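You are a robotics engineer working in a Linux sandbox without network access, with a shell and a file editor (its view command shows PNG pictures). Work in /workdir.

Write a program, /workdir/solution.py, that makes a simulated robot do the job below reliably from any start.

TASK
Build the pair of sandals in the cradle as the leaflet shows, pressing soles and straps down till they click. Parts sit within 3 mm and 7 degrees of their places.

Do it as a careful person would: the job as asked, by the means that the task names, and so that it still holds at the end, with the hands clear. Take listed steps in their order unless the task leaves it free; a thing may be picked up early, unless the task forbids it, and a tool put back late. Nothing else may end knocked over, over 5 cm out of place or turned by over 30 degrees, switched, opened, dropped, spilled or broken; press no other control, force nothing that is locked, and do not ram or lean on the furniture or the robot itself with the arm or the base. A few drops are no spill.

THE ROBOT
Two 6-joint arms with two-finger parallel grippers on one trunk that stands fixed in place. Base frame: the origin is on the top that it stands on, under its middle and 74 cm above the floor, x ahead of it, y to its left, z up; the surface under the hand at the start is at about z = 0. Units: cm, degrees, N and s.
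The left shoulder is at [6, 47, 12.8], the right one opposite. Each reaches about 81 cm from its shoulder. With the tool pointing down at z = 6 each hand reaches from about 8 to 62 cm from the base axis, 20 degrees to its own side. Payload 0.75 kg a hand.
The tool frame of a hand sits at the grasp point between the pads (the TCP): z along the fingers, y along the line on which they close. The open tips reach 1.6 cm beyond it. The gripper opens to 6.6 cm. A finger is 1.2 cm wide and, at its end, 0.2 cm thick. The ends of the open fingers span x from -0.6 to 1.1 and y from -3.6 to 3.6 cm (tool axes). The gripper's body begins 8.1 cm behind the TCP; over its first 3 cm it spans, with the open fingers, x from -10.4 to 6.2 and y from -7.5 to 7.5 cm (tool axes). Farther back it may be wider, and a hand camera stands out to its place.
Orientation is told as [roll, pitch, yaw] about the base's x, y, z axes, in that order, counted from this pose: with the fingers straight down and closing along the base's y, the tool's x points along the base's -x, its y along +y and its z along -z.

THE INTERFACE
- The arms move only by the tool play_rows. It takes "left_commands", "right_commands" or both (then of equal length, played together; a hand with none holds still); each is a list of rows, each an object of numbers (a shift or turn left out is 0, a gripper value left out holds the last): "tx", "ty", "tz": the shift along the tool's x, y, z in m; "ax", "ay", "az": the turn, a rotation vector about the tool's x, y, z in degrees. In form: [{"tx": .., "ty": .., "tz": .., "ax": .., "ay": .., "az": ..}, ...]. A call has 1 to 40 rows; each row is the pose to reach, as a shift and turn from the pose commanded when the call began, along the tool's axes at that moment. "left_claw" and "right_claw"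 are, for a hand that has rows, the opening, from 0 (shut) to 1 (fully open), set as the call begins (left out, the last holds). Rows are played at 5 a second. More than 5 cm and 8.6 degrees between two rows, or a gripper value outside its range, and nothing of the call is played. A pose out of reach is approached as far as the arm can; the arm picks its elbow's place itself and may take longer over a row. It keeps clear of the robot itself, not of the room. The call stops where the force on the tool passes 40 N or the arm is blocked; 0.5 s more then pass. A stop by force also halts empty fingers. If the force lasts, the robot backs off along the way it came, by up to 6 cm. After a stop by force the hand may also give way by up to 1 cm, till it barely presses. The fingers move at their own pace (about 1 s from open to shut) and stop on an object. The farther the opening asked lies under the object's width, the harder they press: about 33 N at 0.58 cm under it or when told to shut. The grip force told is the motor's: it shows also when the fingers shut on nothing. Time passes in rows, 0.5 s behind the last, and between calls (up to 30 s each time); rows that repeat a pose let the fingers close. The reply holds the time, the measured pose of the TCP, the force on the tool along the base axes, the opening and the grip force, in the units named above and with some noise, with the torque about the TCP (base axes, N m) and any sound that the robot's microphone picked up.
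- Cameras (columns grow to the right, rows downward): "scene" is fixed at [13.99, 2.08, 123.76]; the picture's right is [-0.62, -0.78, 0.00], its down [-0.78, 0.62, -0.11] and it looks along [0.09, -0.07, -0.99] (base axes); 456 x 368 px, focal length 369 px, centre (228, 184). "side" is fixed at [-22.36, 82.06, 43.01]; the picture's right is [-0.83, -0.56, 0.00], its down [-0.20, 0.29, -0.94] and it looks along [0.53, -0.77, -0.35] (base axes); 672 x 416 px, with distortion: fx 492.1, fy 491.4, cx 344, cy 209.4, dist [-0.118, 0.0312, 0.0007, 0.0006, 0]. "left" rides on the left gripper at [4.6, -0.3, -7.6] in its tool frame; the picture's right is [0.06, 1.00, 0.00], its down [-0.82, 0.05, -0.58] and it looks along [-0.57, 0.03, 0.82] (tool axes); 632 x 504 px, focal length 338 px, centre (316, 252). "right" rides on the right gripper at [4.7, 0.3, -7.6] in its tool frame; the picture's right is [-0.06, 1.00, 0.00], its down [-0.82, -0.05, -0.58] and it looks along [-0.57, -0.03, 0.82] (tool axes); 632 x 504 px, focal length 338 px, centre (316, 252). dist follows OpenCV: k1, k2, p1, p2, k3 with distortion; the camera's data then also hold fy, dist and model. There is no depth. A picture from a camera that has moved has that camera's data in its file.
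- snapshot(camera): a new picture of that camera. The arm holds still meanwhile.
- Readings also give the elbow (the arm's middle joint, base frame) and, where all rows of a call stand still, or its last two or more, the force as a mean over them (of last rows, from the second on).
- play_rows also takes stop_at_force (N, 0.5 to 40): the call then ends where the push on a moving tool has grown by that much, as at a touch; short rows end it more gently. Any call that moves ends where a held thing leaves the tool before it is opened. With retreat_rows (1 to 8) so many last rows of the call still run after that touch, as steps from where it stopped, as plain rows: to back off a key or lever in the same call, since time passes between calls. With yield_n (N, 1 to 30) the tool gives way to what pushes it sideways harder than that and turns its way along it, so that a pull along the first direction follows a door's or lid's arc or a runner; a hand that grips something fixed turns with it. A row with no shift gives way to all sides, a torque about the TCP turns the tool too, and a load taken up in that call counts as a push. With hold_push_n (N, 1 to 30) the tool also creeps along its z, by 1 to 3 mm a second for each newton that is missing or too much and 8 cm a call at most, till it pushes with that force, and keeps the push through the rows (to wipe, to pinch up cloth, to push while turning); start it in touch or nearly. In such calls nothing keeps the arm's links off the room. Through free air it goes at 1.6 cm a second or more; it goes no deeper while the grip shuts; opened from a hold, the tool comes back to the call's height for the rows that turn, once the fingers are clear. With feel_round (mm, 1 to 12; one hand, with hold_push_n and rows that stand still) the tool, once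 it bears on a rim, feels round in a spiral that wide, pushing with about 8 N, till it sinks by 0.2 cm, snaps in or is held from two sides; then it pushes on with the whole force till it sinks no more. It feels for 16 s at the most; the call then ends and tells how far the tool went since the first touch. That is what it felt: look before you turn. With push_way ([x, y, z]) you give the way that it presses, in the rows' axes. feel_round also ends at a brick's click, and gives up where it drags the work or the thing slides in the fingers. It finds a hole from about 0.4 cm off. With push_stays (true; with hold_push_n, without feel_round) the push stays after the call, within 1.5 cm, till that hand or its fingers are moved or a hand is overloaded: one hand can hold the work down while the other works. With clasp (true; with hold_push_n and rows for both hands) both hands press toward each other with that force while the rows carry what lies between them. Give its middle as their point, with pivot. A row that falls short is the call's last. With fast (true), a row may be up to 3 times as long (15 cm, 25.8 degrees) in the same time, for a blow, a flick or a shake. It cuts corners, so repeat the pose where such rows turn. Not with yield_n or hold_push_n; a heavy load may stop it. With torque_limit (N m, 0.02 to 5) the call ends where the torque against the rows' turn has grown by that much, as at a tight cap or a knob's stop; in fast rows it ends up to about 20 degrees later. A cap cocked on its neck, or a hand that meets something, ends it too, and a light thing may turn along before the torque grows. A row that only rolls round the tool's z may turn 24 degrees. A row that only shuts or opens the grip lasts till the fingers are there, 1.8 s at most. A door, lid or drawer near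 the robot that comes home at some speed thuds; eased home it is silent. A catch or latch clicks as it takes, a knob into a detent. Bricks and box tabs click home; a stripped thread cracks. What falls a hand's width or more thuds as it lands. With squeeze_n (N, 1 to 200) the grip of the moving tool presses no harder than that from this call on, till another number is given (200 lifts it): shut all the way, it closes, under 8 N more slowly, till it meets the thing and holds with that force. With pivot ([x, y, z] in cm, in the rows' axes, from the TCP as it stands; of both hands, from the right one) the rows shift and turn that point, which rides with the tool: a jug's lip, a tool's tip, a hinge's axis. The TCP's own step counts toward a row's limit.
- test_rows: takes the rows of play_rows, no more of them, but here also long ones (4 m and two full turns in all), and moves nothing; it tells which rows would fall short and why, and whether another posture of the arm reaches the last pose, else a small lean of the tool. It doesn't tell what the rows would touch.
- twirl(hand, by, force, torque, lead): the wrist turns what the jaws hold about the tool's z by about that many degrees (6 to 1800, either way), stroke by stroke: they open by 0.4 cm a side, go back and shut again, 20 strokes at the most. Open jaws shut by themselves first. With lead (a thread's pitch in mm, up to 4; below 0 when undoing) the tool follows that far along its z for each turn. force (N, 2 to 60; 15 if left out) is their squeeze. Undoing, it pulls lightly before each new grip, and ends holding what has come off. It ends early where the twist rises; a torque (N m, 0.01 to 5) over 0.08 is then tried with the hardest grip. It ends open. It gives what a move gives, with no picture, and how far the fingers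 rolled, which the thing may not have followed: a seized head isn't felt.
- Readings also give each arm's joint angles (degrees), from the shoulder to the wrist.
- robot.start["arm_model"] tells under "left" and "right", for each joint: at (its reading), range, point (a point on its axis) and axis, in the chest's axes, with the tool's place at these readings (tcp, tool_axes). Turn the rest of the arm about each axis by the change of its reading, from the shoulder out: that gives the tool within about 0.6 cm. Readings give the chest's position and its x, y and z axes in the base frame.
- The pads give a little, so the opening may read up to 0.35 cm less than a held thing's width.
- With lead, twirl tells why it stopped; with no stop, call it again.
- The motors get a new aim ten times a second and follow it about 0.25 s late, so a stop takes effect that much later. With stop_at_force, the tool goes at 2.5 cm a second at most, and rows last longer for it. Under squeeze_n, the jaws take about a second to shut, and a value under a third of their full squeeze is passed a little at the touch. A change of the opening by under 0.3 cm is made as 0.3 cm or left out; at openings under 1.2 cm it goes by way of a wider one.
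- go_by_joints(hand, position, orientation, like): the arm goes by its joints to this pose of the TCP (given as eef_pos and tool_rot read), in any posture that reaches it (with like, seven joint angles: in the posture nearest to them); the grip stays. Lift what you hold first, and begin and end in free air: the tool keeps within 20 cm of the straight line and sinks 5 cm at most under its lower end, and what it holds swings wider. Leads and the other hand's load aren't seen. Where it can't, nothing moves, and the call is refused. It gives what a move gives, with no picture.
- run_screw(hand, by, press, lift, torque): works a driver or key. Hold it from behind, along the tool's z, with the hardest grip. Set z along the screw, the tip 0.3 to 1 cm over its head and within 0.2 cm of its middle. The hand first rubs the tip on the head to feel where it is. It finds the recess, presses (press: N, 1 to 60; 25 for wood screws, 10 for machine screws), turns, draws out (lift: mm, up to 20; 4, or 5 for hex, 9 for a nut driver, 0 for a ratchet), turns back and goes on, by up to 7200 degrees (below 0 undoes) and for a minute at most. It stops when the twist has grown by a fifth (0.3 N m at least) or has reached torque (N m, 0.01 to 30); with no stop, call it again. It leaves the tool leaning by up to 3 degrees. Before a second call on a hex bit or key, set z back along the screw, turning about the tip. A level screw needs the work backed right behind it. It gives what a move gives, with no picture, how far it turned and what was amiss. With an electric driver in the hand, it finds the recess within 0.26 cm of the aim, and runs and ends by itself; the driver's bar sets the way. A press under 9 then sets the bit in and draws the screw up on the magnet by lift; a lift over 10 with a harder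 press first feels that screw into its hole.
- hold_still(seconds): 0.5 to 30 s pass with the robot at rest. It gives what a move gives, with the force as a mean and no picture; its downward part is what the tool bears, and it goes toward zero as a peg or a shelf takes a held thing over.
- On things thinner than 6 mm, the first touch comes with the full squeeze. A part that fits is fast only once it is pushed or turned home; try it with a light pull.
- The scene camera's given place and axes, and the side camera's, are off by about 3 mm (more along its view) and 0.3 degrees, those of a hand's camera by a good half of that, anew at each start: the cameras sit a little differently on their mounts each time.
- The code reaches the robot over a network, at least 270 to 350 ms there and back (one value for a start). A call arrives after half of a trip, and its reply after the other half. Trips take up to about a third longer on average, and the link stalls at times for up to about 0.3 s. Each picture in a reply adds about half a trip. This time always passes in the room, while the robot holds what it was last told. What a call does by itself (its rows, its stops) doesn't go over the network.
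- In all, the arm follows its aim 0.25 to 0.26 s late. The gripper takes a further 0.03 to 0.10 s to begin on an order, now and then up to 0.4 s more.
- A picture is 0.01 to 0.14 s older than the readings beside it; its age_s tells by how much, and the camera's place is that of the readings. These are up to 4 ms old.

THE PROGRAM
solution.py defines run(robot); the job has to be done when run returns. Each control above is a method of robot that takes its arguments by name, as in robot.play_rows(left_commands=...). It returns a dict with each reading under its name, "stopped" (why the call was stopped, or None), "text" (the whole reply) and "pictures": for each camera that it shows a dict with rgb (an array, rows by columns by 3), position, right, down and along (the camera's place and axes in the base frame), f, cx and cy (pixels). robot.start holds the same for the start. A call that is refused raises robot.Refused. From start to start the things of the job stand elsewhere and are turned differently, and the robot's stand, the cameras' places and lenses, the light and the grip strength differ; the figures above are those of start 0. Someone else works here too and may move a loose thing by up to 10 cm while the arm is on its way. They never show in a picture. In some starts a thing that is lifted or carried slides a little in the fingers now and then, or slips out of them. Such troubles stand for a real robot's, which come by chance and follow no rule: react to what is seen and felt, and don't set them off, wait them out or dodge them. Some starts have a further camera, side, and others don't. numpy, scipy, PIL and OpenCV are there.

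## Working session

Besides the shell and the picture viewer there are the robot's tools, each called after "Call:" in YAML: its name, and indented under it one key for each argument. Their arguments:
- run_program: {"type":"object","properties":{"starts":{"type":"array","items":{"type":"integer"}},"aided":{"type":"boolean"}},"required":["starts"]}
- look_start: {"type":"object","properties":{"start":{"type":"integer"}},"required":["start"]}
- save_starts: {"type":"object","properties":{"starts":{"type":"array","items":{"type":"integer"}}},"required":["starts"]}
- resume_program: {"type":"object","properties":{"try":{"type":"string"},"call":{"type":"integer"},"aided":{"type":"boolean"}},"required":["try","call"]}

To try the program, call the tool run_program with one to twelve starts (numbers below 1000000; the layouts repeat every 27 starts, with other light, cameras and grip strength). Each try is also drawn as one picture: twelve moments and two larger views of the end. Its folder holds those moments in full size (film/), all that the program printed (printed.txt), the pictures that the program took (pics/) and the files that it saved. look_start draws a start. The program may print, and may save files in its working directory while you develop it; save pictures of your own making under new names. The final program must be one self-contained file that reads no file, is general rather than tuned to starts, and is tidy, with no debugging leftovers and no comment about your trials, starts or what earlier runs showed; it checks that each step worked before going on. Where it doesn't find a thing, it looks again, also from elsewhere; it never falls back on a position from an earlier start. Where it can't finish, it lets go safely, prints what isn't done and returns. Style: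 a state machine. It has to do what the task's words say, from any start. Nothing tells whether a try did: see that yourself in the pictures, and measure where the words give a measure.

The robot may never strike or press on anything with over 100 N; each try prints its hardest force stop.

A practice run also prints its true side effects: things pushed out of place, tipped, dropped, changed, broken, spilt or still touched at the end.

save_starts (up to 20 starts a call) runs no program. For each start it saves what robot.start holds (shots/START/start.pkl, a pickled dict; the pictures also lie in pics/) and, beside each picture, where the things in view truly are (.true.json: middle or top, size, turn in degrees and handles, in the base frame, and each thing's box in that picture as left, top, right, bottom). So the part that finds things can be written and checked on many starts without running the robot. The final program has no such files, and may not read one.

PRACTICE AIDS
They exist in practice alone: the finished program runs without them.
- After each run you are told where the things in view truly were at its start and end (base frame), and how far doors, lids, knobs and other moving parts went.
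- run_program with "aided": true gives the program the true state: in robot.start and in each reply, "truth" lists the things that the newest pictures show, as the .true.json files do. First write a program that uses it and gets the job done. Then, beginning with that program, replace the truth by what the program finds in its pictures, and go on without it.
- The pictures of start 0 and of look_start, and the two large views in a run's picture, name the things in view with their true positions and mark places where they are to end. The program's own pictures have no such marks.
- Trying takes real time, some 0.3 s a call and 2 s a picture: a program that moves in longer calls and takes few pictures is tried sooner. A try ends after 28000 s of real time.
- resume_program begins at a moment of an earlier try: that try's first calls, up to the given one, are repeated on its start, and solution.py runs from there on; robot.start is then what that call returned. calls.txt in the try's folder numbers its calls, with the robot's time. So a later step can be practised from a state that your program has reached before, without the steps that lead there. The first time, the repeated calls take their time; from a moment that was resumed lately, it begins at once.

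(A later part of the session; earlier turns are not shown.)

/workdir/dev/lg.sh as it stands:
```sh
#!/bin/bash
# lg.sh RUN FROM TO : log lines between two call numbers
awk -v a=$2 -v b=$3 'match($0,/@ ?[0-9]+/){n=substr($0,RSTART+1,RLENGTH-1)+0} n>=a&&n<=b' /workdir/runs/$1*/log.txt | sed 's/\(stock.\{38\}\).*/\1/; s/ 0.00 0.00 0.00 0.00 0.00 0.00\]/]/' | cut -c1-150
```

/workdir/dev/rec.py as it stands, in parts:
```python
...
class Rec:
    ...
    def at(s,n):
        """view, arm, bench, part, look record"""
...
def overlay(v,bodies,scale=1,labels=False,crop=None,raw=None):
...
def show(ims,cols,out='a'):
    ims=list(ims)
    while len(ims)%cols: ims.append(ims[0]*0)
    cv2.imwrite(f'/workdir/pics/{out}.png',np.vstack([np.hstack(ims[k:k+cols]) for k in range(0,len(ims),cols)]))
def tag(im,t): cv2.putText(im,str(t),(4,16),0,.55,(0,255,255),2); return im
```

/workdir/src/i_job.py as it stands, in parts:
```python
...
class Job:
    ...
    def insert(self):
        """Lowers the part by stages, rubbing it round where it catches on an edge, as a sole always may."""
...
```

```bash
cd /workdir && cat src/b_shapes.py src/a_geometry.py
```

```text
from a_geometry import *
# -------------------------------------------------------------------- shapes

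WHITE, CORK, BROWN, BLUE, YELLOW, ORANGE, RED, BENCH, GREY, UNSEEN = range(10)
STRAP_PAINTS = (YELLOW, ORANGE, RED)


def circle(x, y, radius, count=24):
    angle = np.arange(count) * 2 * np.pi / count
    return np.c_[x + radius * np.cos(angle), y + radius * np.sin(angle)]


def box(x, y, half_x, half_y):
    return np.array([[-1, -1], [1, -1], [1, 1], [-1, 1]]) * [half_x, half_y] + [x, y]


def level(ring, z):
    return np.c_[ring, np.broadcast_to(z, len(ring))]


def spline(points, count, closed=False):
    """Points along a smooth curve, and the normals to their right."""
    points = np.r_[points, points[:1]] if closed else points
    curve = CubicSpline(np.arange(len(points)), points, bc_type="periodic" if closed else "not-a-knot")
    along = np.linspace(0, len(points) - 1, count, endpoint=not closed)
    return curve(along), unit(curve(along, 1))[:, ::-1] * [1, -1]


class Shape:
    """A body made of prisms, with points along its edges and the two faces that meet at each."""

    def __init__(self, paint):
        self.paint, self.prisms, self.solids = paint, [], []
        self.edges, self.cloud = np.zeros((0, 4, 3)), np.zeros((0, 3))

    @cached_property
    def corners(self):
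        return np.concatenate([ring.reshape(-1, 3) for prism in self.prisms for ring in prism])

    @cached_property
    def middle(self):
        return (self.corners.min(0) + self.corners.max(0)) / 2

    def add_edges(self, starts, ends, faces, others, frame):
        counts = np.round(norm(ends - starts, axis=1) / 0.3 + 0.25).astype(int)
        which = np.repeat(np.arange(len(starts)), counts)
        part = np.concatenate([(np.arange(count) + 0.5) / max(count, 1) for count in counts])[:, None]
        edges = np.stack([starts[which] + (ends - starts)[which] * part, unit(ends - starts)[which],
                          faces[which], others[which]], 1) @ frame[:3, :3].T
        self.edges = np.r_[self.edges, edges]

    def add_walls(self, rings, frame=np.eye(4), hole=False, foot=True):
        """Adds the edges of a wall that runs through rings, from the lowest up."""
        rings = np.array(rings)
        if (cv2.contourArea(rings[0, :, :2].astype("f4"), True) > 0) == hole:
            rings = rings[:, ::-1]
        ahead = np.roll(rings, -1, 1)
        walls = unit(np.cross((ahead - rings)[:-1] + (ahead - rings)[1:], np.diff(rings, axis=0)))
        top = np.tile([0, 0, 1.0], (rings.shape[1], 1))
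        faces = [-top, *walls, top]
        for k in range(0 if foot else 1, len(rings)):
            self.add_edges(rings[k], ahead[k], faces[k + 1], faces[k], frame)
        for k in range(len(walls) if foot and not hole else 0):
            self.add_edges(rings[k], rings[k + 1], walls[k], np.roll(walls[k], 1, 0), frame)

    def add_line(self, points, faces, frame=np.eye(4)):
        """Adds an edge that is drawn on a face; it has no second face."""
        faces = np.broadcast_to(faces, points.shape)
        self.add_edges(points[:-1], points[1:], faces, 0 * faces, frame)

    def add_mark(self, ring, z):
        self.add_line(level(np.r_[ring, ring[:1]], z), [0, 0, 1.0])

    def add_solid(self, ring, low, high, frame=np.eye(4), holes=()):
        self.prisms.append([put(frame, np.array([level(r, low), level(r, high)])) for r in (ring, *holes)])
        first, last = np.r_[ring.min(0) - 0.05, np.min(low)], np.r_[ring.max(0) + 0.05, np.max(high)]
        mask = np.zeros(np.ceil((last - first) * 40).astype(int)[1::-1] + 1, np.uint8)
        cv2.fillPoly(mask, [np.round((r - first[:2]) * 640).astype(np.int32) for r in (ring, *holes)], 1, shift=4)
        inside = np.argwhere(mask[::8, ::8])[:, ::-1] / 5 + first[:2]
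        heights = np.linspace(first[Z], last[Z], 2 if len(inside) > 600 else int((last - first)[Z] / 0.22) + 2)
        self.cloud = np.r_[self.cloud, put(frame, np.concatenate([level(np.r_[inside, ring], z) for z in heights]))]
        self.solids.append((inv(frame), first, last, cv2.erode(mask, np.ones((3, 3), np.uint8)) > 0))

    def add_prism(self, ring, low, high, frame=np.eye(4), holes=(), foot=True):
        for outline in (ring, *holes):
            self.add_walls([level(outline, low), level(outline, high)], frame, outline is not ring, foot)
        self.add_solid(ring, low, high, frame, holes)

    def hides(self, eye, points):
        """Which of the points the body hides from the eye, all in its own axes."""
        hidden = np.zeros(len(points), bool)
        for frame, first, last, mask in self.solids:
            start = put(frame, eye)
            rays = put(frame, points) - start + 1e-9
            walls = (np.array([first, last])[:, None] - start) / rays
            enter, leave = np.maximum(walls.min(0).max(1), 0), np.minimum(walls.max(0).min(1), 1)
            k = np.flatnonzero((leave > enter) & ~hidden)
            if len(k):
                count = int(np.clip(((leave - enter)[k] * norm(rays[k, :2], axis=1)).max() / 0.12, 3, 48))
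                spots = start[:2] + np.linspace(enter[k], leave[k], count)[..., None] * rays[k, :2]
                cells = np.rint((spots - first[:2]) * 40).astype(int).clip(0, np.array(mask.shape[::-1]) - 1)
                hidden[k] = mask[cells[..., Y], cells[..., X]].any(0)
        return hidden

    def draw(self, canvas, project, pose):
        """Fills the body's silhouette."""
        for prism in self.prisms:
            rings = [np.round(np.clip(project(put(pose, ends)), -4000, 4000) * 16).astype(np.int32) for ends in prism]
            for end in (0, 1):
                cv2.fillPoly(canvas, [ring[end] for ring in rings], 1, shift=4)
            low, high = rings[0]
            for wall in np.stack([low, high, np.roll(high, 1, 0), np.roll(low, 1, 0)], 1):
                cv2.fillConvexPoly(canvas, wall, 1, shift=4)
        return canvas


# The left sole, toes toward +x; the right one is its mirror image.
SOLE = np.array([
    [-8.576, -0.048], [-8.019, -1.504], [-6.85, -2.236], [-5.42, -2.43], [-3.925, -2.36], [-2.022, -2.294],
    [-0.712, -2.347], [0.845, -2.672], [2.741, -3.212], [4.037, -3.364], [5.351, -3.331], [6.95, -2.8],
    [8.177, -1.674], [8.576, -0.132], [8.049, 1.37], [6.958, 2.434], [5.706, 3.072], [4.133, 3.363],
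    [2.423, 3.329], [1.031, 3.116], [-0.622, 2.831], [-2.043, 2.698], [-3.832, 2.628], [-5.084, 2.604],
    [-6.732, 2.382], [-8.097, 1.511]])
# The pairs of slots: middle x and y, half the distance between the two, length.
SLOTS = {"heel strap": (-3.946, 0.14, 2.02, 1.508), "ankle strap": (-0.68, 0.215, 2.052, 1.707),
         "middle strap": (2.242, 0.181, 2.542, 1.707), "toe strap": (5.164, -0.113, 2.601, 1.707)}
# The middle line of an arched strap, as y and z from the top of a leg to the crown.
ARCHES = {"toe strap": [(2.601, 1.578), (2.534, 2.317), (2.17, 3.093), (1.277, 3.702), (0, 3.872)],
          "middle strap": [(2.542, 1.832), (2.484, 2.8), (2.103, 3.767), (1.229, 4.466), (0, 4.643)],
          "ankle strap": [(2.052, 1.906), (2.162, 3.283), (1.905, 4.526), (1.153, 5.387), (0, 5.625)]}
LOOP = [(-0.67, 2.024), (-1.807, 1.93), (-3.009, 1.636), (-4.0, 0.905), (-4.341, 0)]
PLATE, OUTSOLE, MIDSOLE, FOOTBED, CUSHION = 1.17, 0.88, 1.4, 0.72, 1.62
POCKET, PEGS = (-6.27, 0.05), ((-1.99, 0.05), (6.88, 0.05))
ACROSS = spin(Z, 90) @ spin(X, 90)


def make_outsole(side):
    shape = Shape(WHITE)
    shape.add_prism(spline(SOLE, 78, True)[0] * [1, side], 0, OUTSOLE)
    for x, y in PEGS:
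        shape.add_solid(circle(x, y * side, 0.33, 8), OUTSOLE, OUTSOLE + 0.65)
    return shape


def make_midsole(side):
    shape = Shape(CORK)
    shape.add_prism(spline(SOLE, 78, True)[0] * [1, side], 0, MIDSOLE)
    shape.add_solid(circle(PEGS[1][X], PEGS[1][Y] * side, 0.28, 8), MIDSOLE, MIDSOLE + 0.4)
    shape.add_mark(circle(*POCKET, 1.21) * [1, side], MIDSOLE)
    for (x, y, half, length), way in itertools.product(SLOTS.values(), (-1, 1)):
        shape.add_mark(box(x, y * side + way * half, length / 2, 0.185), MIDSOLE)
    return shape


def make_footbed(side):
    curve, normals = spline(SOLE, 104, True)
    curve = curve - 0.05 * normals
    rims = []
    for way, rim in ((-1, curve[:53]), (1, np.r_[curve[52:], curve[:1]][::-1])):
        points = rim
        for x, y, half, length in SLOTS.values():
            rear, front = x - length / 2 - 0.06, x + length / 2 + 0.06
            outer, inner = np.interp([rear, front], *rim.T), y + way * (half - 0.245)
            notch = [(rear, outer[0]), (rear, inner), (front, inner), (front, outer[1])]
            points = np.r_[points[points[:, X] < rear - 0.1], notch, points[points[:, X] > front + 0.1]]
        rims.append(points)
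    shape = Shape(BROWN)
    shape.add_prism(np.r_[rims[0], rims[1][-2:0:-1]] * [1, side], 0, FOOTBED, holes=[circle(*POCKET, 1.23) * [1, side]])
    return shape


def make_cushion():
    shape = Shape(BLUE)
    profile = [(1.035, 0), (1.11, 0.12), (1.167, 0.4), (1.167, CUSHION - 0.4), (1.11, CUSHION - 0.12), (1.035, CUSHION)]
    shape.add_walls([level(circle(0, 0, radius, 48), z) for radius, z in profile])
    shape.add_mark(circle(0, 0, 1.035, 48), CUSHION)
    shape.add_solid(circle(0, 0, 1.08), 0.04, CUSHION - 0.04)
    return shape


def arch(name, count):
    half = np.array(ARCHES[name])
    return spline(np.r_[half, half[-2::-1] * [-1, 1]], count)


def make_arch(name, paint):
    line, normals = arch(name, 25)
    shape, half = Shape(paint), line[0, 0]
    shape.add_mark(circle(0, 0, 0.28, 10), line[12, 1] + 0.16)
    for stitches in (-0.635, -0.565, 0.565, 0.635):
        shape.add_line(level(line + 0.14 * normals, stitches), level(normals, 0), ACROSS)
    line = np.r_[[(half, 0), (half, 0.26)], line, [(-half, 0.26), (-half, 0)]]
    normals = np.r_[[(1, 0)] * 3, normals[1:-1], [(-1, 0)] * 3] * np.r_[0.06, [0.14] * 27, 0.06][:, None]
    width = np.tile(np.r_[0.62, [0.775] * 27, 0.62], 2)
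    shape.add_prism(np.r_[line + normals, (line - normals)[::-1]], -width, width, ACROSS)
    return shape


def loop(count):
    return spline(np.r_[LOOP, np.array(LOOP)[-2::-1] * [1, -1]], count)


def make_heel_strap():
    shape = Shape(RED)
    width = np.array([0.49, 0.67, 0.67, 0.67, 0.67, 0.49])
    for y in (-2.024, 2.024):
        post = np.c_[y + np.array([0.055, 0.133, 0.133, -0.133, -0.133, -0.055]), [0, 0.29, 5.15, 5.15, 0.29, 0]]
        shape.add_prism(post, -width, width, ACROSS)
    line, normals = loop(21)
    shape.add_prism(np.r_[line + 0.128 * normals, (line - 0.128 * normals)[::-1]], 3.9, 5.09)
    return shape


def resting(shape, *turns):
    """Poses of a shape that lies on a level top, turned these ways, with its middle over the origin."""
    poses = [turn @ shift(*-shape.middle) for turn in turns]
    return [raised(pose, -put(pose, shape.corners)[:, Z].min()) for pose in poses]


def seat(side):
    return shift(-0.016, 5.549 * side, PLATE + 0.06)


def make_cradle():
    shape = Shape(GREY)
    shape.add_prism(box(0, 0, 10.406, 10.957), 0, PLATE)
    for x, y in box(0, 0, 9.518, 9.989):
        shape.add_mark(circle(x, y, 0.465, 10), PLATE + 0.03)
    curve, normals = spline(SOLE, 500, True)
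    for side, (first, last) in itertools.product((1, -1), ((-50, 54), (200, 291))):
        k = np.linspace(first, last, 20).round().astype(int)
        wall = np.r_[curve[k] + 0.575 * normals[k], (curve[k] + 0.109 * normals[k])[::-1]] * [1, side]
        shape.add_prism(wall + seat(side)[:2, 3], PLATE, PLATE + 0.5, foot=False)
    return shape


def make_rack(side):
    shape = Shape(CORK)
    shape.add_prism(box(0, 0, 1.675, 16.4), 0, 1.38)
    shape.add_prism(box(-4.26, 4.1 * side, 0.43, 0.58), 0, 4.12)
    shape.add_prism(box(-2.75, 4.1 * side, 1.08, 0.58), 0, 0.54)
    for y in (-14.36, -10.244, -6.65, -1.545, 2.081, 6.112, 9.679, 14.89):
        shape.add_mark(box(0, y * side, 0.82, 0.187), 1.38)
    return shape


def make_leaflet():
    shape = Shape(WHITE)
    shape.add_prism(EASEL, -21, 21, spin(X, 90))
    return shape


EASEL = np.array([[-9.65, 0], [5.65, 26.5], [9.65, 0]])
# The bench that the cradle is screwed to, in the cradle's axes. Walls stand behind it and to its right.
BENCH_FROM, BENCH_TO = np.array([-40, -60.7]), np.array([42, 60])
CRADLE, LEAFLET = make_cradle(), make_leaflet()
RACKS = {side: make_rack(side) for side in (1, -1)}

# The hand as convex pieces, in tool axes. A finger's y counts from its pad.
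FINGERTIP = np.array([[0.78, 0.03, 1.85], [-0.22, 0, 1.77], [-2.146, 0.537, -3.5], [1.526, 2.069, -2.2]])
FINGER = [np.r_[FINGERTIP, [[-2.5, 0.62, -4.5], [-2.5, 2.6, -4.5], [2.3, 0.5, -2.9], [1.75, 2.5, -3.0]]],
          np.r_[[(x, y, z) for x, z in circle(1.85, -3.75, 1.05, 10) for y in (0.5, 2.65)],
                grid([-2.4, 2.1], [0.6, 2.7], [-4.4, -5.6])]]
BODY = [grid([-2.4, 2.4], [-6, 6], [-7.8, -5.6]), grid([-2.4, 3.2], [-7.5, 7.5], [-10.6, -7.8]),
        grid([3, 6.3], [-1.6, 1.6], [-10, -6.8]), grid([-2.8, 2.8], [-3, 3], [-22.5, -10.6]),
        np.array([(x, y, z) for x, z in ((-9.2, -8.2), (-10.5, -11.5), (-6.6, -13.3), (-2, -12.5), (-5, -10))
                  for y in (-2.4, 2.4)])]
PAD, TIP = np.array([0.28, 0, 1.3]), np.array([0.28, 0, 1.8])


def skin(pieces, spacing):
    """Points spread over the surfaces of convex pieces."""
    points = [*pieces]
    for piece in pieces:
        for a, b, c in piece[ConvexHull(piece).simplices]:
            parts = np.linspace(0, 1, int(max(norm(b - a), norm(c - a), norm(c - b)) / spacing) + 2)
            parts = grid(parts, parts)
            points.append(a + parts[parts.sum(1) < 1.001] @ [b - a, c - a])
    points = np.concatenate(points)
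    return points[np.unique(np.floor(points / spacing), axis=0, return_index=True)[1]]


FINGER_SKIN, BODY_SKIN = np.r_[FINGERTIP, skin(FINGER[:1], 0.55), skin(FINGER[1:], 1.3)], skin(BODY, 2.2)


def fingers(points, opening):
    """The same points on the one finger and then on the other."""
    points = points + np.multiply.outer(opening, [[0, 0.5, 0]])
    return np.concatenate([points, points * [1, -1, 1]], -2)
"""Builds the pair of sandals in the cradle, in the order of the leaflet.

Lengths are in cm and angles in degrees. A pose is a 4 x 4 matrix.
"""
import itertools
from dataclasses import dataclass, replace
from functools import cache, cached_property

import cv2
import numpy as np
from numpy.linalg import inv, norm
from scipy.interpolate import CubicSpline
from scipy.spatial import ConvexHull
from scipy.spatial.transform import Rotation


class Trouble(Exception):
    """A step didn't work out."""


# ------------------------------------------------------------------ geometry

X, Y, Z = 0, 1, 2


def spin(axis, degrees):
    angle = np.radians(degrees)
    i, j = (axis + 1) % 3, (axis + 2) % 3
    pose = np.zeros(np.shape(angle) + (4, 4))
    pose[..., 3, 3] = pose[..., axis, axis] = 1
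    pose[..., i, i] = pose[..., j, j] = np.cos(angle)
    pose[..., j, i], pose[..., i, j] = np.sin(angle), -np.sin(angle)
    return pose


def shift(x=0.0, y=0.0, z=0.0):
    pose = np.tile(np.eye(4), np.broadcast(x, y, z).shape + (1, 1))
    pose[..., X, 3], pose[..., Y, 3], pose[..., Z, 3] = x, y, z
    return pose


def to_pose(step):
    """The pose for six numbers: a shift and a rotation vector."""
    pose = shift(*step[:3])
    pose[:3, :3] = cv2.Rodrigues(np.radians(step[3:]))[0]
    return pose


def to_step(pose):
    return np.r_[pose[:3, 3], Rotation.from_matrix(pose[:3, :3]).as_rotvec(degrees=True)]


def put(pose, points):
    moved = np.asarray(points, float) @ np.swapaxes(pose[..., :3, :3], -1, -2)
    return moved + (pose[..., None, :3, 3] if np.ndim(points) > 1 else pose[..., :3, 3])


def raised(pose, height):
    return shift(z=height) @ pose


def flat(x, y, yaw):
    return shift(x, y) @ spin(Z, yaw)


def nudged(pose, step, pivot):
    """The pose shifted and turned by a step in the outer axes, about a point given in its own."""
    centre = shift(*put(pose, pivot))
    return centre @ to_pose(step) @ inv(centre) @ pose


def apart(first, second):
    """The distance and the angle between two poses."""
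    step = to_step(inv(first) @ second)
    return norm(step[:3]), norm(step[3:])


def unit(vectors):
    return vectors / np.maximum(norm(vectors, axis=-1, keepdims=True), 1e-12)


def grid(*axes):
    return np.stack(np.meshgrid(*axes, indexing="ij"), -1).reshape(-1, len(axes))


DOWN = spin(Y, 180)
```

```bash
cd /workdir && cat dev/plan.py dev/reach.py dev/ed.py; cat dev/stub_drop.py; nproc; dev/lg.sh 028_start56 0 2000 | tail -60
```

```text
import sys; sys.path.insert(0,'/workdir/dev'); sys.path.insert(0,'/workdir/src')
import pickle,time
from h_plan import *
np.set_printoptions(precision=0,suppress=True,linewidth=220)
def bench_of(s):
    E,P=pickle.load(open('/workdir/dev/cals.pkl','rb'))[s]; arms=[Hand(None,'left'),Hand(None,'right')]
    for a,e in zip(arms,E): a.errors=e
    B=Bench([Thing(sh,p) for sh,p in zip((CRADLE,RACKS[1],RACKS[-1],LEAFLET),P)])
    B.loose=[Thing(KINDS[k].shapes[sd],p,KINDS[k],sd) for k,sd,p in pickle.load(open('/workdir/dev/stocks.pkl','rb'))[s]]
    return B,arms
def desc(m):
    if not m: return '-'
    g=m.grasp; q0,q1=m.arm.solve(np.array([m.part.pose@g.pose,m.target@g.pose])); z=g.pose[:3,2]
    f=lambda v:','.join(f'{x:.0f}' for x in v)
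    return f"{m.part.kind.name[:8]:8}{m.side:2} at {f(m.part.middle)} c{m.cost:.1f} {m.arm.hand[0]} w{g.width:.1f}+{g.opening-g.width:.1f} b{np.degrees(np.arctan2(z[0],-z[2])):.0f} q {f(q0)} > {f(q1)} {'' if m.builds else 'ASIDE '+f(put(m.target,m.part.shape.middle))}"
if __name__=='__main__':
  for s in eval(sys.argv[1]):
    B,arms=bench_of(s); print('start',s); n=0; T0=time.time()
    for kind in KINDS:
        while B.of(kind,B.loose):
            part=B.of(kind,B.loose)[0]; t0=time.time(); m=next_move(B,arms,part); n+=1
            if len(sys.argv)>2 or not m or m.cost>5.5 or not m.builds: print('  ',desc(m),round(time.time()-t0,1))
            if not m or part.moves>3: print('   FAIL',kind.name,part.middle); B.loose.remove(part); continue
            m.part.pose=m.target; m.part.moves+=1
            if m.builds: B.loose.remove(part); part.side=m.side; B.built.append(part)
    print('  moves',n,round(time.time()-T0))
import sys,os; sys.path.insert(0,'/workdir/dev'); sys.path.insert(0,'/workdir'); os.chdir('/workdir')
from plan import *
from tab import things
rng=np.random.default_rng(int(sys.argv[1])); jit=float(sys.argv[2])
arms=[Hand(None,'left'),Hand(None,'right')]; n=0
for s in range(27):
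    st=pickle.load(open(f'shots/{s}/start.pkl','rb')); B=Bench(find_fixtures(View(st['pictures']['scene']))); B.loose=[]
    for t in things(s):
        kind=next((k for k in KINDS if t['name'].endswith(k.name)),None)
        if not kind: continue
        side=-1 if t['name'].startswith('right') else 1
        c=np.array(t['centre'][:2])+jit*rng.random()**.5*np.array([np.cos(a:=rng.random()*6.3),np.sin(a)])
        yaw=t['yaw'] if kind.handed else rng.random()*360
        part=Thing(kind.shapes[side],shift(*c)@spin(Z,yaw)@resting(kind.shapes[side],kind.rests[0])[0],kind,side)
        if (height_map(np.concatenate([x.cloud for x in B.things]))[cells_of(part.cloud)]>0).any() or (widen(B.room,1,0)[cells_of(part.cloud)]>0).any() or not B.holds(part.cloud,-1).all(): continue
        B.loose=[part]; m=next_move(B,arms,part); n+=1
        if not m or m.cost>9: print(s,kind.name,part.middle,'wall',B.cradle.pose[1,3].round()-60.7,round(yaw),desc(m))
        B.loose=[]
print(n)
"""sub(file, old, new): exact, unique replacement in src/."""
def sub(f,old,new):
    import glob; p=glob.glob(f'/workdir/src/{f}*.py')[0]; s=open(p).read()
    assert s.count(old)==1,(f,s.count(old),old[:60]); open(p,'w').write(s.replace(old,new))
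import sys; sys.path.insert(0,'/workdir/dev')
import devrun
from devrun import run
devrun.G.stop=lambda j,name: len(j.troubles)>19
devrun.G.drop={k.name:0.17 for k in devrun.KINDS}; devrun.G.most=4
2
    register 362 [0.00 -0.05 0.01 0.07 0.08 0.16 0.06 -0.04 0.62 0.03 0.06 -0.08] [401 343]
    confirm 362 True moved [-0.04 -0.02 -0.10] 0.4 [174 162] truth d=[0.17 -0.08 -0.13] yaw 0.0 tilt 0
    in_place True [0.07 0.08 0.01] [-0.04 -0.02 0.00 -0.00 -0.04 -0.43] [174 162]
  press @362 873s
    close_in 9 [-0.02 0.02 -0.11] rot [0.0 -0.4 -0.0]
    sink 373 0.59 went [0.03 -0.01 -0.57] F [0.3, -1.5, 2.9] 
    bear 374 6 went [-0.01 0.01 -0.08] [-0.0 -0.0 -0.0] F [2.1, -5.3, 11.8]
    bear 375 6 went [0.00 0.04 0.01] [0.1 0.1 0.0] F [-0.4, -1.5, 15.3]
    bear 376 6 went [0.01 0.03 -0.02] [0.1 0.0 0.0] F [-3.3, 3.3, 18.7]
    heard 377 snap
    bear 377 6 went [-0.04 -0.01 -0.11] [0.0 0.1 -0.0] F [-3.1, 4.2, 21.9]
DONE footbed 1 @ 379
  approach @379 892s
MOVE heel strap -1 at [25 -45 1] c0.7 right w4.3+1.8 b-8 q [-7 5 130 11 79 -1] > [19 7 130 41 61 52] ASIDE [28 -27 1]
    confirm 383 True moved [-0.02 0.04 -0.05] 0.7 [253 220] truth d=[-0.02 0.01 -0.08] yaw 175.0 tilt 42
  take @383 896s
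    close_in 3 [-0.07 0.08 -0.15] rot [0.2 0.6 -0.0]
    confirm 387 True moved [0.00 0.01 0.00] 0.1 [506 423] truth d=[-0.02 0.02 -0.08] yaw 175.0 tilt 42
    sink 388 1.52 went [0.15 -0.06 -1.45] F [2.4, 0.2, 2.3] 
  weigh_up @390 904s
    held 391 [0.07 0.01 0.01 0.53 -0.47 0.69] [218 169] sq 0.000 op 4.29 truth d=[-0.04 0.03 -0.10] yaw 174.0 tilt 43
    to heel strap -1 at [24 -45 4] c0.1 right w4.3+1.8 b-8 q [-7 1 128 10 85 1] > [69 -0 140 -60 42 -65] ASIDE [28 -24 1]
  set_down @393 912s
    held 394 [-0.01 -0.00 -0.00 -0.05 0.09 0.08] [219 178] sq 0.000 op 4.29 truth d=[0.09 -0.02 0.04] yaw 1.0 tilt 45
    close_in 3 [-0.04 0.04 -0.01] rot [-0.1 0.2 0.1]
    sink 398 0.99 went [0.06 0.01 -0.95] F [-0.3, 2.0, 4.2] 
  approach @401 921s
MOVE footbed -1 at [26 -43 0] c2.0 right w4.9+1.7 b0 q [14 -15 151 -2 45 26] > [58 25 89 -2 66 59] 
    confirm 404 True moved [-0.01 0.02 -0.08] 0.1 [261 249] truth d=[-0.03 0.02 -0.17] yaw -11.0 tilt 0
  take @404 925s
    close_in 3 [0.00 -0.02 -0.01] rot [0.2 -0.1 -0.3]
    confirm 408 True moved [0.00 0.01 0.03] 0.0 [524 502] truth d=[-0.03 0.03 -0.14] yaw -11.0 tilt 0
    sink 409 1.71 went [0.11 -0.03 -1.73] F [1.9, 1.3, 2.5] 
  weigh_up @411 932s
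    held 412 [0.00 -0.03 -0.04 0.12 0.09 -0.47] [240 227] sq -0.049 op 4.48 truth d=[-0.01 -0.09 -0.08] yaw -11.0 tilt 0
INJECTED drop 415 footbed [32.2 -13.7 9.5]
TROUBLE 415 carry held thing left the tool (injected)
  recover @415 938s
  weigh_up @417 939s
TROUBLE 418 weigh_up the footbed isn't in the fingers
  recover @418 940s
  search @421 942s
    confirm 431 False moved [0.00 0.00 0.00] 0.0 [772 513] truth d=[-1.26 5.33 1.77] yaw 4.0 tilt 39
    stock 4 views: 8 loose 7 built; toe strap [
  search @431 953s
    confirm 480 False moved [0.00 0.00 0.00] 0.0 [753 512] truth d=[-1.26 5.33 1.77] yaw 4.0 tilt 39
    stock 23 views: 8 loose 7 built; toe strap 
  search @480 1005s
    confirm 525 False moved [0.00 0.00 0.00] 0.0 [886 545] truth d=[-1.26 5.33 1.77] yaw 4.0 tilt 39
    stock 21 views: 9 loose 7 built; toe strap 
  approach @525 1050s
MOVE footbed -1 at [34 -14 2] c8.4 right w3.5+1.8 b-28 q [37 26 100 35 70 9] > [50 36 75 19 89 47] 
    confirm 528 True moved [-0.04 -0.18 0.41] 14.1 [327 270] truth d=[0.20 -0.03 -0.09] yaw 4.0 tilt 39
  search @528 1056s
    confirm 575 False moved [0.00 0.00 0.00] 0.0 [885 424] truth d=[-1.26 5.33 1.77] yaw 4.0 tilt 39
    stock 22 views: 8 loose 7 built; toe strap 
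  search @575 1102s
    confirm 626 False moved [0.00 0.00 0.00] 0.0 [746 514] truth d=[-1.26 5.33 1.77] yaw 4.0 tilt 39
    stock 23 views: 8 loose 7 built; toe strap 
  finish @626 1152s
```

```bash
cd /workdir && cat src/c_vision.py
```

```text
from b_shapes import *
# -------------------------------------------------------------------- vision

# Each paint, from light to shade, as log(red / green) and log(blue / green) counted from the bench's.
TINTS = {BENCH: [(0, 0), (0.25, -0.02)], GREY: [(0.16, -0.18), (0.2, -0.26)], BLUE: [(-0.28, 0.07), (-0.6, 0.18)],
         BROWN: [(0.39, -0.37), (0.43, -0.41)], CORK: [(0.39, -0.55), (0.43, -0.64), (0.5, -0.85), (0.56, -1.1), (0.62, -1.35)],
         YELLOW: [(0.25, -0.58), (0.31, -0.8), (0.35, -1.1), (0.38, -1.5)],
         ORANGE: [(0.58, -0.48), (0.62, -0.68), (0.7, -0.9), (0.77, -1.15), (0.85, -1.5)],
         RED: [(0.6, -0.08), (0.68, -0.3), (0.9, -0.35), (1.1, -0.2), (1.3, -0.45)]}
TINT_STEPS = np.arange(-2, 2, 0.02)
PAINT_TABLE = np.array(list(TINTS), np.uint8)[np.argmin(
    [norm(grid(TINT_STEPS, TINT_STEPS)[:, None] - shades, axis=2).min(1) for shades in TINTS.values()], 0)].reshape(200, 200)


def tints(image):
    logs = np.log(image + 6)
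    return np.dstack([logs[..., 0] - logs[..., 1], logs[..., 2] - logs[..., 1], logs.mean(2)])


def bench_tint(views):
    """The tint and the brightness of the bench, which is the bluest large thing in these views."""
    samples = np.concatenate([tints(view.image)[~view.blocked][::23] for view in views])
    blueness = samples[:, 1] - samples[:, 0]
    return np.median(samples[blueness > np.percentile(blueness, 93) - 0.15], 0)


class View:
    """A picture with the pose of its camera."""

    def __init__(self, picture):
        self.focal, self.centre = picture["f"], np.array([picture["cx"], picture["cy"]]) - 0.5
        self.camera = shift(*picture["position"])
        self.camera[:3, :3] = Rotation.from_matrix(np.c_[picture["right"], picture["down"], picture["along"]]).as_matrix()
        self.image = cv2.GaussianBlur(np.asarray(picture["rgb"], "f4"), (0, 0), 0.6)
        self.blocked = np.zeros(self.image.shape[:2], bool)

    def find_paints(self, bench):
        relative = tints(self.image) - bench
        cells = np.rint((relative[..., :2] - TINT_STEPS[0]) / 0.02).astype(int).clip(0, len(TINT_STEPS) - 1)
        self.paints = PAINT_TABLE[cells[..., 0], cells[..., 1]]
        self.paints[(self.paints == GREY) & (relative[..., 2] > 0.25)] = WHITE
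        self.paints[relative[..., 2] < -1.7] = GREY
        # Glare takes the blue out of a cushion's top.
        for ring in cv2.findContours((self.paints == BLUE).astype(np.uint8), cv2.RETR_EXTERNAL, cv2.CHAIN_APPROX_SIMPLE)[0]:
            if cv2.contourArea(ring) > 20:
                cv2.fillConvexPoly(self.paints, cv2.convexHull(ring), BLUE)

    def pixels(self, points):
        """Where points in the camera's axes show."""
        return points[..., :2] / np.maximum(points[..., 2:], 0.3) * self.focal + self.centre

    def project(self, points):
        return self.pixels(put(inv(self.camera), points))

    def shows(self, pixels):
        size = np.array(self.blocked.shape[::-1])
        cells = np.rint(pixels).astype(int).clip(0, size - 1)
        return ((pixels > 4) & (pixels < size - 5)).all(-1) & ~self.blocked[cells[..., Y], cells[..., X]]

    def block(self, points):
        """Marks the picture as hidden behind the hull of these points, given in the camera's axes."""
        mask = np.zeros(self.blocked.shape, np.uint8)
        cv2.fillConvexPoly(mask, cv2.convexHull(np.clip(self.pixels(points), -4000, 4000).astype(np.int32)), 1)
        self.blocked |= cv2.dilate(mask, np.ones((7, 7), np.uint8)) > 0

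    def silhouette(self, shape, pose, margin=0):
        mask = np.zeros(self.blocked.shape, np.uint8)
        seen = put(inv(self.camera) @ pose, shape.corners)
        if seen[:, Z].max() > 2 and (np.abs(self.pixels(seen) - self.centre) < 900).all(1).any():
            shape.draw(mask, self.project, pose)
        return cv2.dilate(mask, np.ones((2 * margin + 1,) * 2, np.uint8)) > 0

    def spot(self, pixels, height):
        """Where the pixels lie on a level plane."""
        rays = np.concatenate([(pixels - self.centre) / self.focal, np.ones_like(pixels[..., :1])], -1) @ self.camera[:3, :3].T
        return self.camera[:3, 3] + rays * (height - self.camera[Z, 3]) / np.minimum(rays[..., Z:], -1e-3)

    def from_above(self, image, xs, ys, height):
        """The image as it falls on a level plane, with rows along x and columns along y."""
        pixels = self.project(level(grid(xs, ys), height)).reshape(len(xs), len(ys), 2)
        return cv2.remap(image, pixels.astype("f4"), None, cv2.INTER_LINEAR)

    def search(self, scores, shape, poses, spot, reach, cell=0.25):
        """Of the poses, shifted to within reach of the spot, the one whose silhouette best covers the high scores."""
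        eye, height = self.camera[:3, 3], spot[Z] + 0.8
        poses = shift(*spot) @ poses

        def cast(points):
            return (eye + (points - eye) * (height - eye[Z]) / (points[..., Z:] - eye[Z]))[..., :2] - spot[:2]

        half, slack = int(np.abs(cast(put(poses, shape.corners))).max() / cell) + 4, int(reach / cell)
        steps = np.arange(-half - slack, half + slack + 1) * cell
        plane = self.from_above(scores, spot[X] + steps, spot[Y] + steps, height)
        found = []
        for pose in poses:
            inside = shape.draw(np.zeros((2 * half + 1,) * 2, np.uint8), lambda p: cast(p)[..., ::-1] / cell + half, pose)
            rim = cv2.dilate(inside, np.ones((7, 7), np.uint8)) - inside
            stencil = inside - rim * min(inside.sum() / rim.sum(), 1.0)
            _, best, _, (column, row) = cv2.minMaxLoc(cv2.matchTemplate(plane, stencil.astype("f4"), cv2.TM_CCORR))
            found.append((best / norm(stencil), best / np.abs(stencil).sum(),
                          shift((row - slack) * cell, (column - slack) * cell) @ pose))
        return sorted(found, key=lambda item: -item[0])

    def outline(self, shape, pose, others):
        """The edge points of a shape that show, with their pixels, normals and weights. Poses are in the camera's axes."""
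        points, along, face, other = np.swapaxes(shape.edges, 0, 1)
        sight = unit(inv(pose)[:3, 3] - points)
        front, behind = (sight * face).sum(1), (sight * other).sum(1)
        rim, mark = front * behind < 0, ~other.any(1) & (front > 0.25)
        crease = (front > 0) & (behind > 0) & ((face * other).sum(1) < 0.6)
        seen = put(pose, points)
        k = np.flatnonzero((rim | crease | mark) & (seen[:, Z] > 2) & self.shows(self.pixels(seen)))
        k = k[::len(k) // 500 + 1]
        outside = put(pose, points[k] + 0.04 * unit(face[k] + other[k]) + 0.05 * sight[k])
        free = np.abs((sight[k] * along[k]).sum(1)) < 0.95
        for body, place in others:
            free &= ~body.hides(inv(place)[:3, 3], put(inv(place), outside))
        k = k[free]
        pixels = self.pixels(seen[k])
        normals = unit(self.pixels(put(pose, points[k] + 0.05 * along[k])) - pixels)[:, ::-1] * [1, -1]
        return points[k], pixels, normals, np.where(rim[k] | mark[k], 1, 0.4)

    def nearest_edges(self, pixels, normals, reach):
        """How far along each normal the picture has an edge; NaN where it has none."""
        if not len(pixels):
            return np.zeros(0)
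        steps = np.arange(-reach - 1, reach + 1.01, 0.5)
        lines = pixels[:, None] + steps[:, None] * normals[:, None]
        colours = sum(cv2.remap(self.image, (lines + side * normals[:, None, ::-1] * [1, -1]).astype("f4"), None,
                                cv2.INTER_LINEAR, borderMode=cv2.BORDER_REPLICATE) for side in (-1, 0, 1)) / 3
        change = colours[:, 2:] - colours[:, :-2]
        strength = np.sqrt(change.mean(2) ** 2 + 4 * change.var(2))
        before, here, after = strength[:, :-2], strength[:, 1:-1], strength[:, 2:]
        share = here / (strength.max(1, keepdims=True) + 1e-6)
        peaks = (here > before) & (here >= after) & (here > 4) & (share > 0.25)
        places = steps[2:-2] + 0.25 * (before - after) / np.minimum(before - 2 * here + after, -1e-6)
        best = np.where(peaks, (np.abs(places) + 0.5) / (share + 1e-6), np.inf).argmin(1)
        return np.where(peaks, places, np.nan)[np.arange(len(best)), best]

    def slopes(self, blur):
        soft = cv2.GaussianBlur(self.image, (0, 0), blur).mean(2)
        return np.dstack([cv2.Sobel(soft, -1, 1, 0), cv2.Sobel(soft, -1, 0, 1)]) * ~self.blocked[..., None] / 8

    def on_edges(self, slopes, points, normals):
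        """For each set of points in the camera's axes, how well it lies on edges that run across these normals."""
        cells = np.rint(self.pixels(points)).astype(int).clip(0, np.array(self.blocked.shape[::-1]) - 1)
        return np.minimum(np.abs((slopes[cells[..., Y], cells[..., X]] * normals).sum(-1)), 8).sum(-1)

    def swivel(self, scene, reach=56):
        """The turn of the camera that best lays the edges of the scene's shapes on the picture."""
        _, pixels, normals, _ = map(np.concatenate, zip(*(self.outline(shape, pose, scene) for shape, pose in scene)))
        slopes, every = self.slopes(1.8), len(pixels) // 350 + 1
        rays = level((pixels[::every] - self.centre) / self.focal, 1)

        def best_of(turns):
            scores = self.on_edges(slopes, rays @ Rotation.from_rotvec(turns, degrees=True).as_matrix(), normals[::every])
            return scores.max(), turns[scores.argmax()]

        pans = np.degrees(np.arange(-reach, reach + 1, 3) / self.focal)
        turn = max((best_of(grid(pans, pans, [roll])) for roll in np.arange(-9, 9.1, 1.5)), key=lambda found: found[0])[1]
        return to_pose(np.r_[0, 0, 0, best_of(turn + grid(*[np.linspace(-0.6, 0.6, 7)] * 3))[1]])


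def settle(misses, guess, slack, scale, rounds=3):
    """Robust least squares: guess is improved so that misses(guess) gets small, each number within its slack of 0."""
    for _ in range(rounds):
        errors, weights = misses(guess)
        slopes = np.array([misses(guess + nudge)[0] - errors for nudge in np.diag(slack * 0.02)]) / 0.02
        weighted = slopes * weights / (1 + (errors / scale) ** 2) ** 2
        guess = guess - slack * np.linalg.solve(weighted @ slopes.T + np.eye(len(slack)), weighted @ errors + guess / slack)
    return guess


def align(views, scenes, slack, reaches, guess=None, fitted=None):
    """Fits numbers to the edges in the views.

    scenes(numbers) gives for each view a list of shapes with their poses in the camera's axes. The first `fitted`
    of them are fitted; the rest only hide. Returns the numbers and, per view, how many edge points show and fit.
    """
    slack = np.asarray(slack, float)
    guess = np.zeros(len(slack)) if guess is None else guess
    for reach in reaches:
        matches = []
        for i, (view, scene) in enumerate(zip(views, scenes(guess))):
            for j, (shape, pose) in enumerate(scene[:fitted]):
                points, pixels, normals, weights = view.outline(shape, pose, scene)
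                offsets = view.nearest_edges(pixels, normals, reach)
                targets = (pixels * normals).sum(1) + np.nan_to_num(offsets)
                matches.append((i, j, points, normals, targets, weights * np.isfinite(offsets)))
        owners, weights = np.concatenate([[m[0]] * len(m[2]) for m in matches]), np.concatenate([m[5] for m in matches])

        def misses(numbers):
            placed = scenes(numbers)
            return np.concatenate([(views[i].pixels(put(placed[i][j][1], points)) * normals).sum(1) - targets
                                   for i, j, points, normals, targets, _ in matches]), weights * 0.5

        guess = settle(misses, guess, slack, 0.4 * reach + 0.2)
    good = (np.abs(misses(guess)[0]) < 1.2) & (weights > 0)
    return guess, np.array([((owners == i).sum(), good[owners == i].sum()) for i in range(len(views))])


def fit_lens(view, told, opening):
    """Where the hand's camera sits in the tool's axes, from the edges of the open fingers."""
    lines = ((0, 1, np.linspace(0.2, 0.8, 8)), (1, 2, np.linspace(0.04, 0.85, 25)), (0, 3, np.linspace(0.04, 0.6, 18)))
    points, ahead = (fingers(np.concatenate([FINGERTIP[a] + np.outer(parts + more, FINGERTIP[b] - FINGERTIP[a])
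                                             for a, b, parts in lines]), opening) for more in (0, 0.02))

    def seen(numbers, what):
        return view.pixels(put(inv(told @ to_pose(numbers)), what))

    guess = np.zeros(6)
    for reach in (18, 12, 8, 4, 2):
        pixels = seen(guess, points)
        normals = unit(seen(guess, ahead) - pixels)[:, ::-1] * [1, -1]
        offsets = view.nearest_edges(pixels, normals, reach)
        found = np.isfinite(offsets) & view.shows(pixels)

        def misses(numbers):
            return ((seen(numbers, points) - pixels) * normals).sum(1) - np.nan_to_num(offsets), found

        guess = settle(misses, guess, np.array([0.2, 0.2, 0.3, 0.12, 0.12, 0.12]), 0.6 * reach)
    return told @ to_pose(guess), (found & (np.abs(misses(guess)[0]) < 1.2)).mean()
```

```bash
cd /workdir && cat > /tmp/v.py <<'E'
import sys; sys.path.insert(0,'/workdir/dev')
from rec import *
R=Rec('028_start56')
ns=[n for n in R.looks if 420<n<=431]+[528]
print(ns)
ims=[]
for n in ns:
    v,a,B,part,L=R.at(n)
    ims.append(tag(overlay(v,[],.75),n))
show(ims,3)
print([t for t in L['truth'] if 'footbed' in t['name']])
E
python3 /tmp/v.py
```

```text
[424, 426, 429, 431, 528]
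[{'name': 'left footbed', 'centre': [32.2, 2.5, 3.9], 'size': [17.1, 6.7, 0.7], 'yaw': 0.0, 'tilt': 0, 'foot_top_z': [3.5, 4.2]}, {'name': 'right footbed', 'centre': [33.7, -14.0, 2.2], 'size': [17.1, 6.7, 0.7], 'yaw': 4.0, 'tilt': 39, 'foot_top_z': [-0.7, 5.0]}]
```

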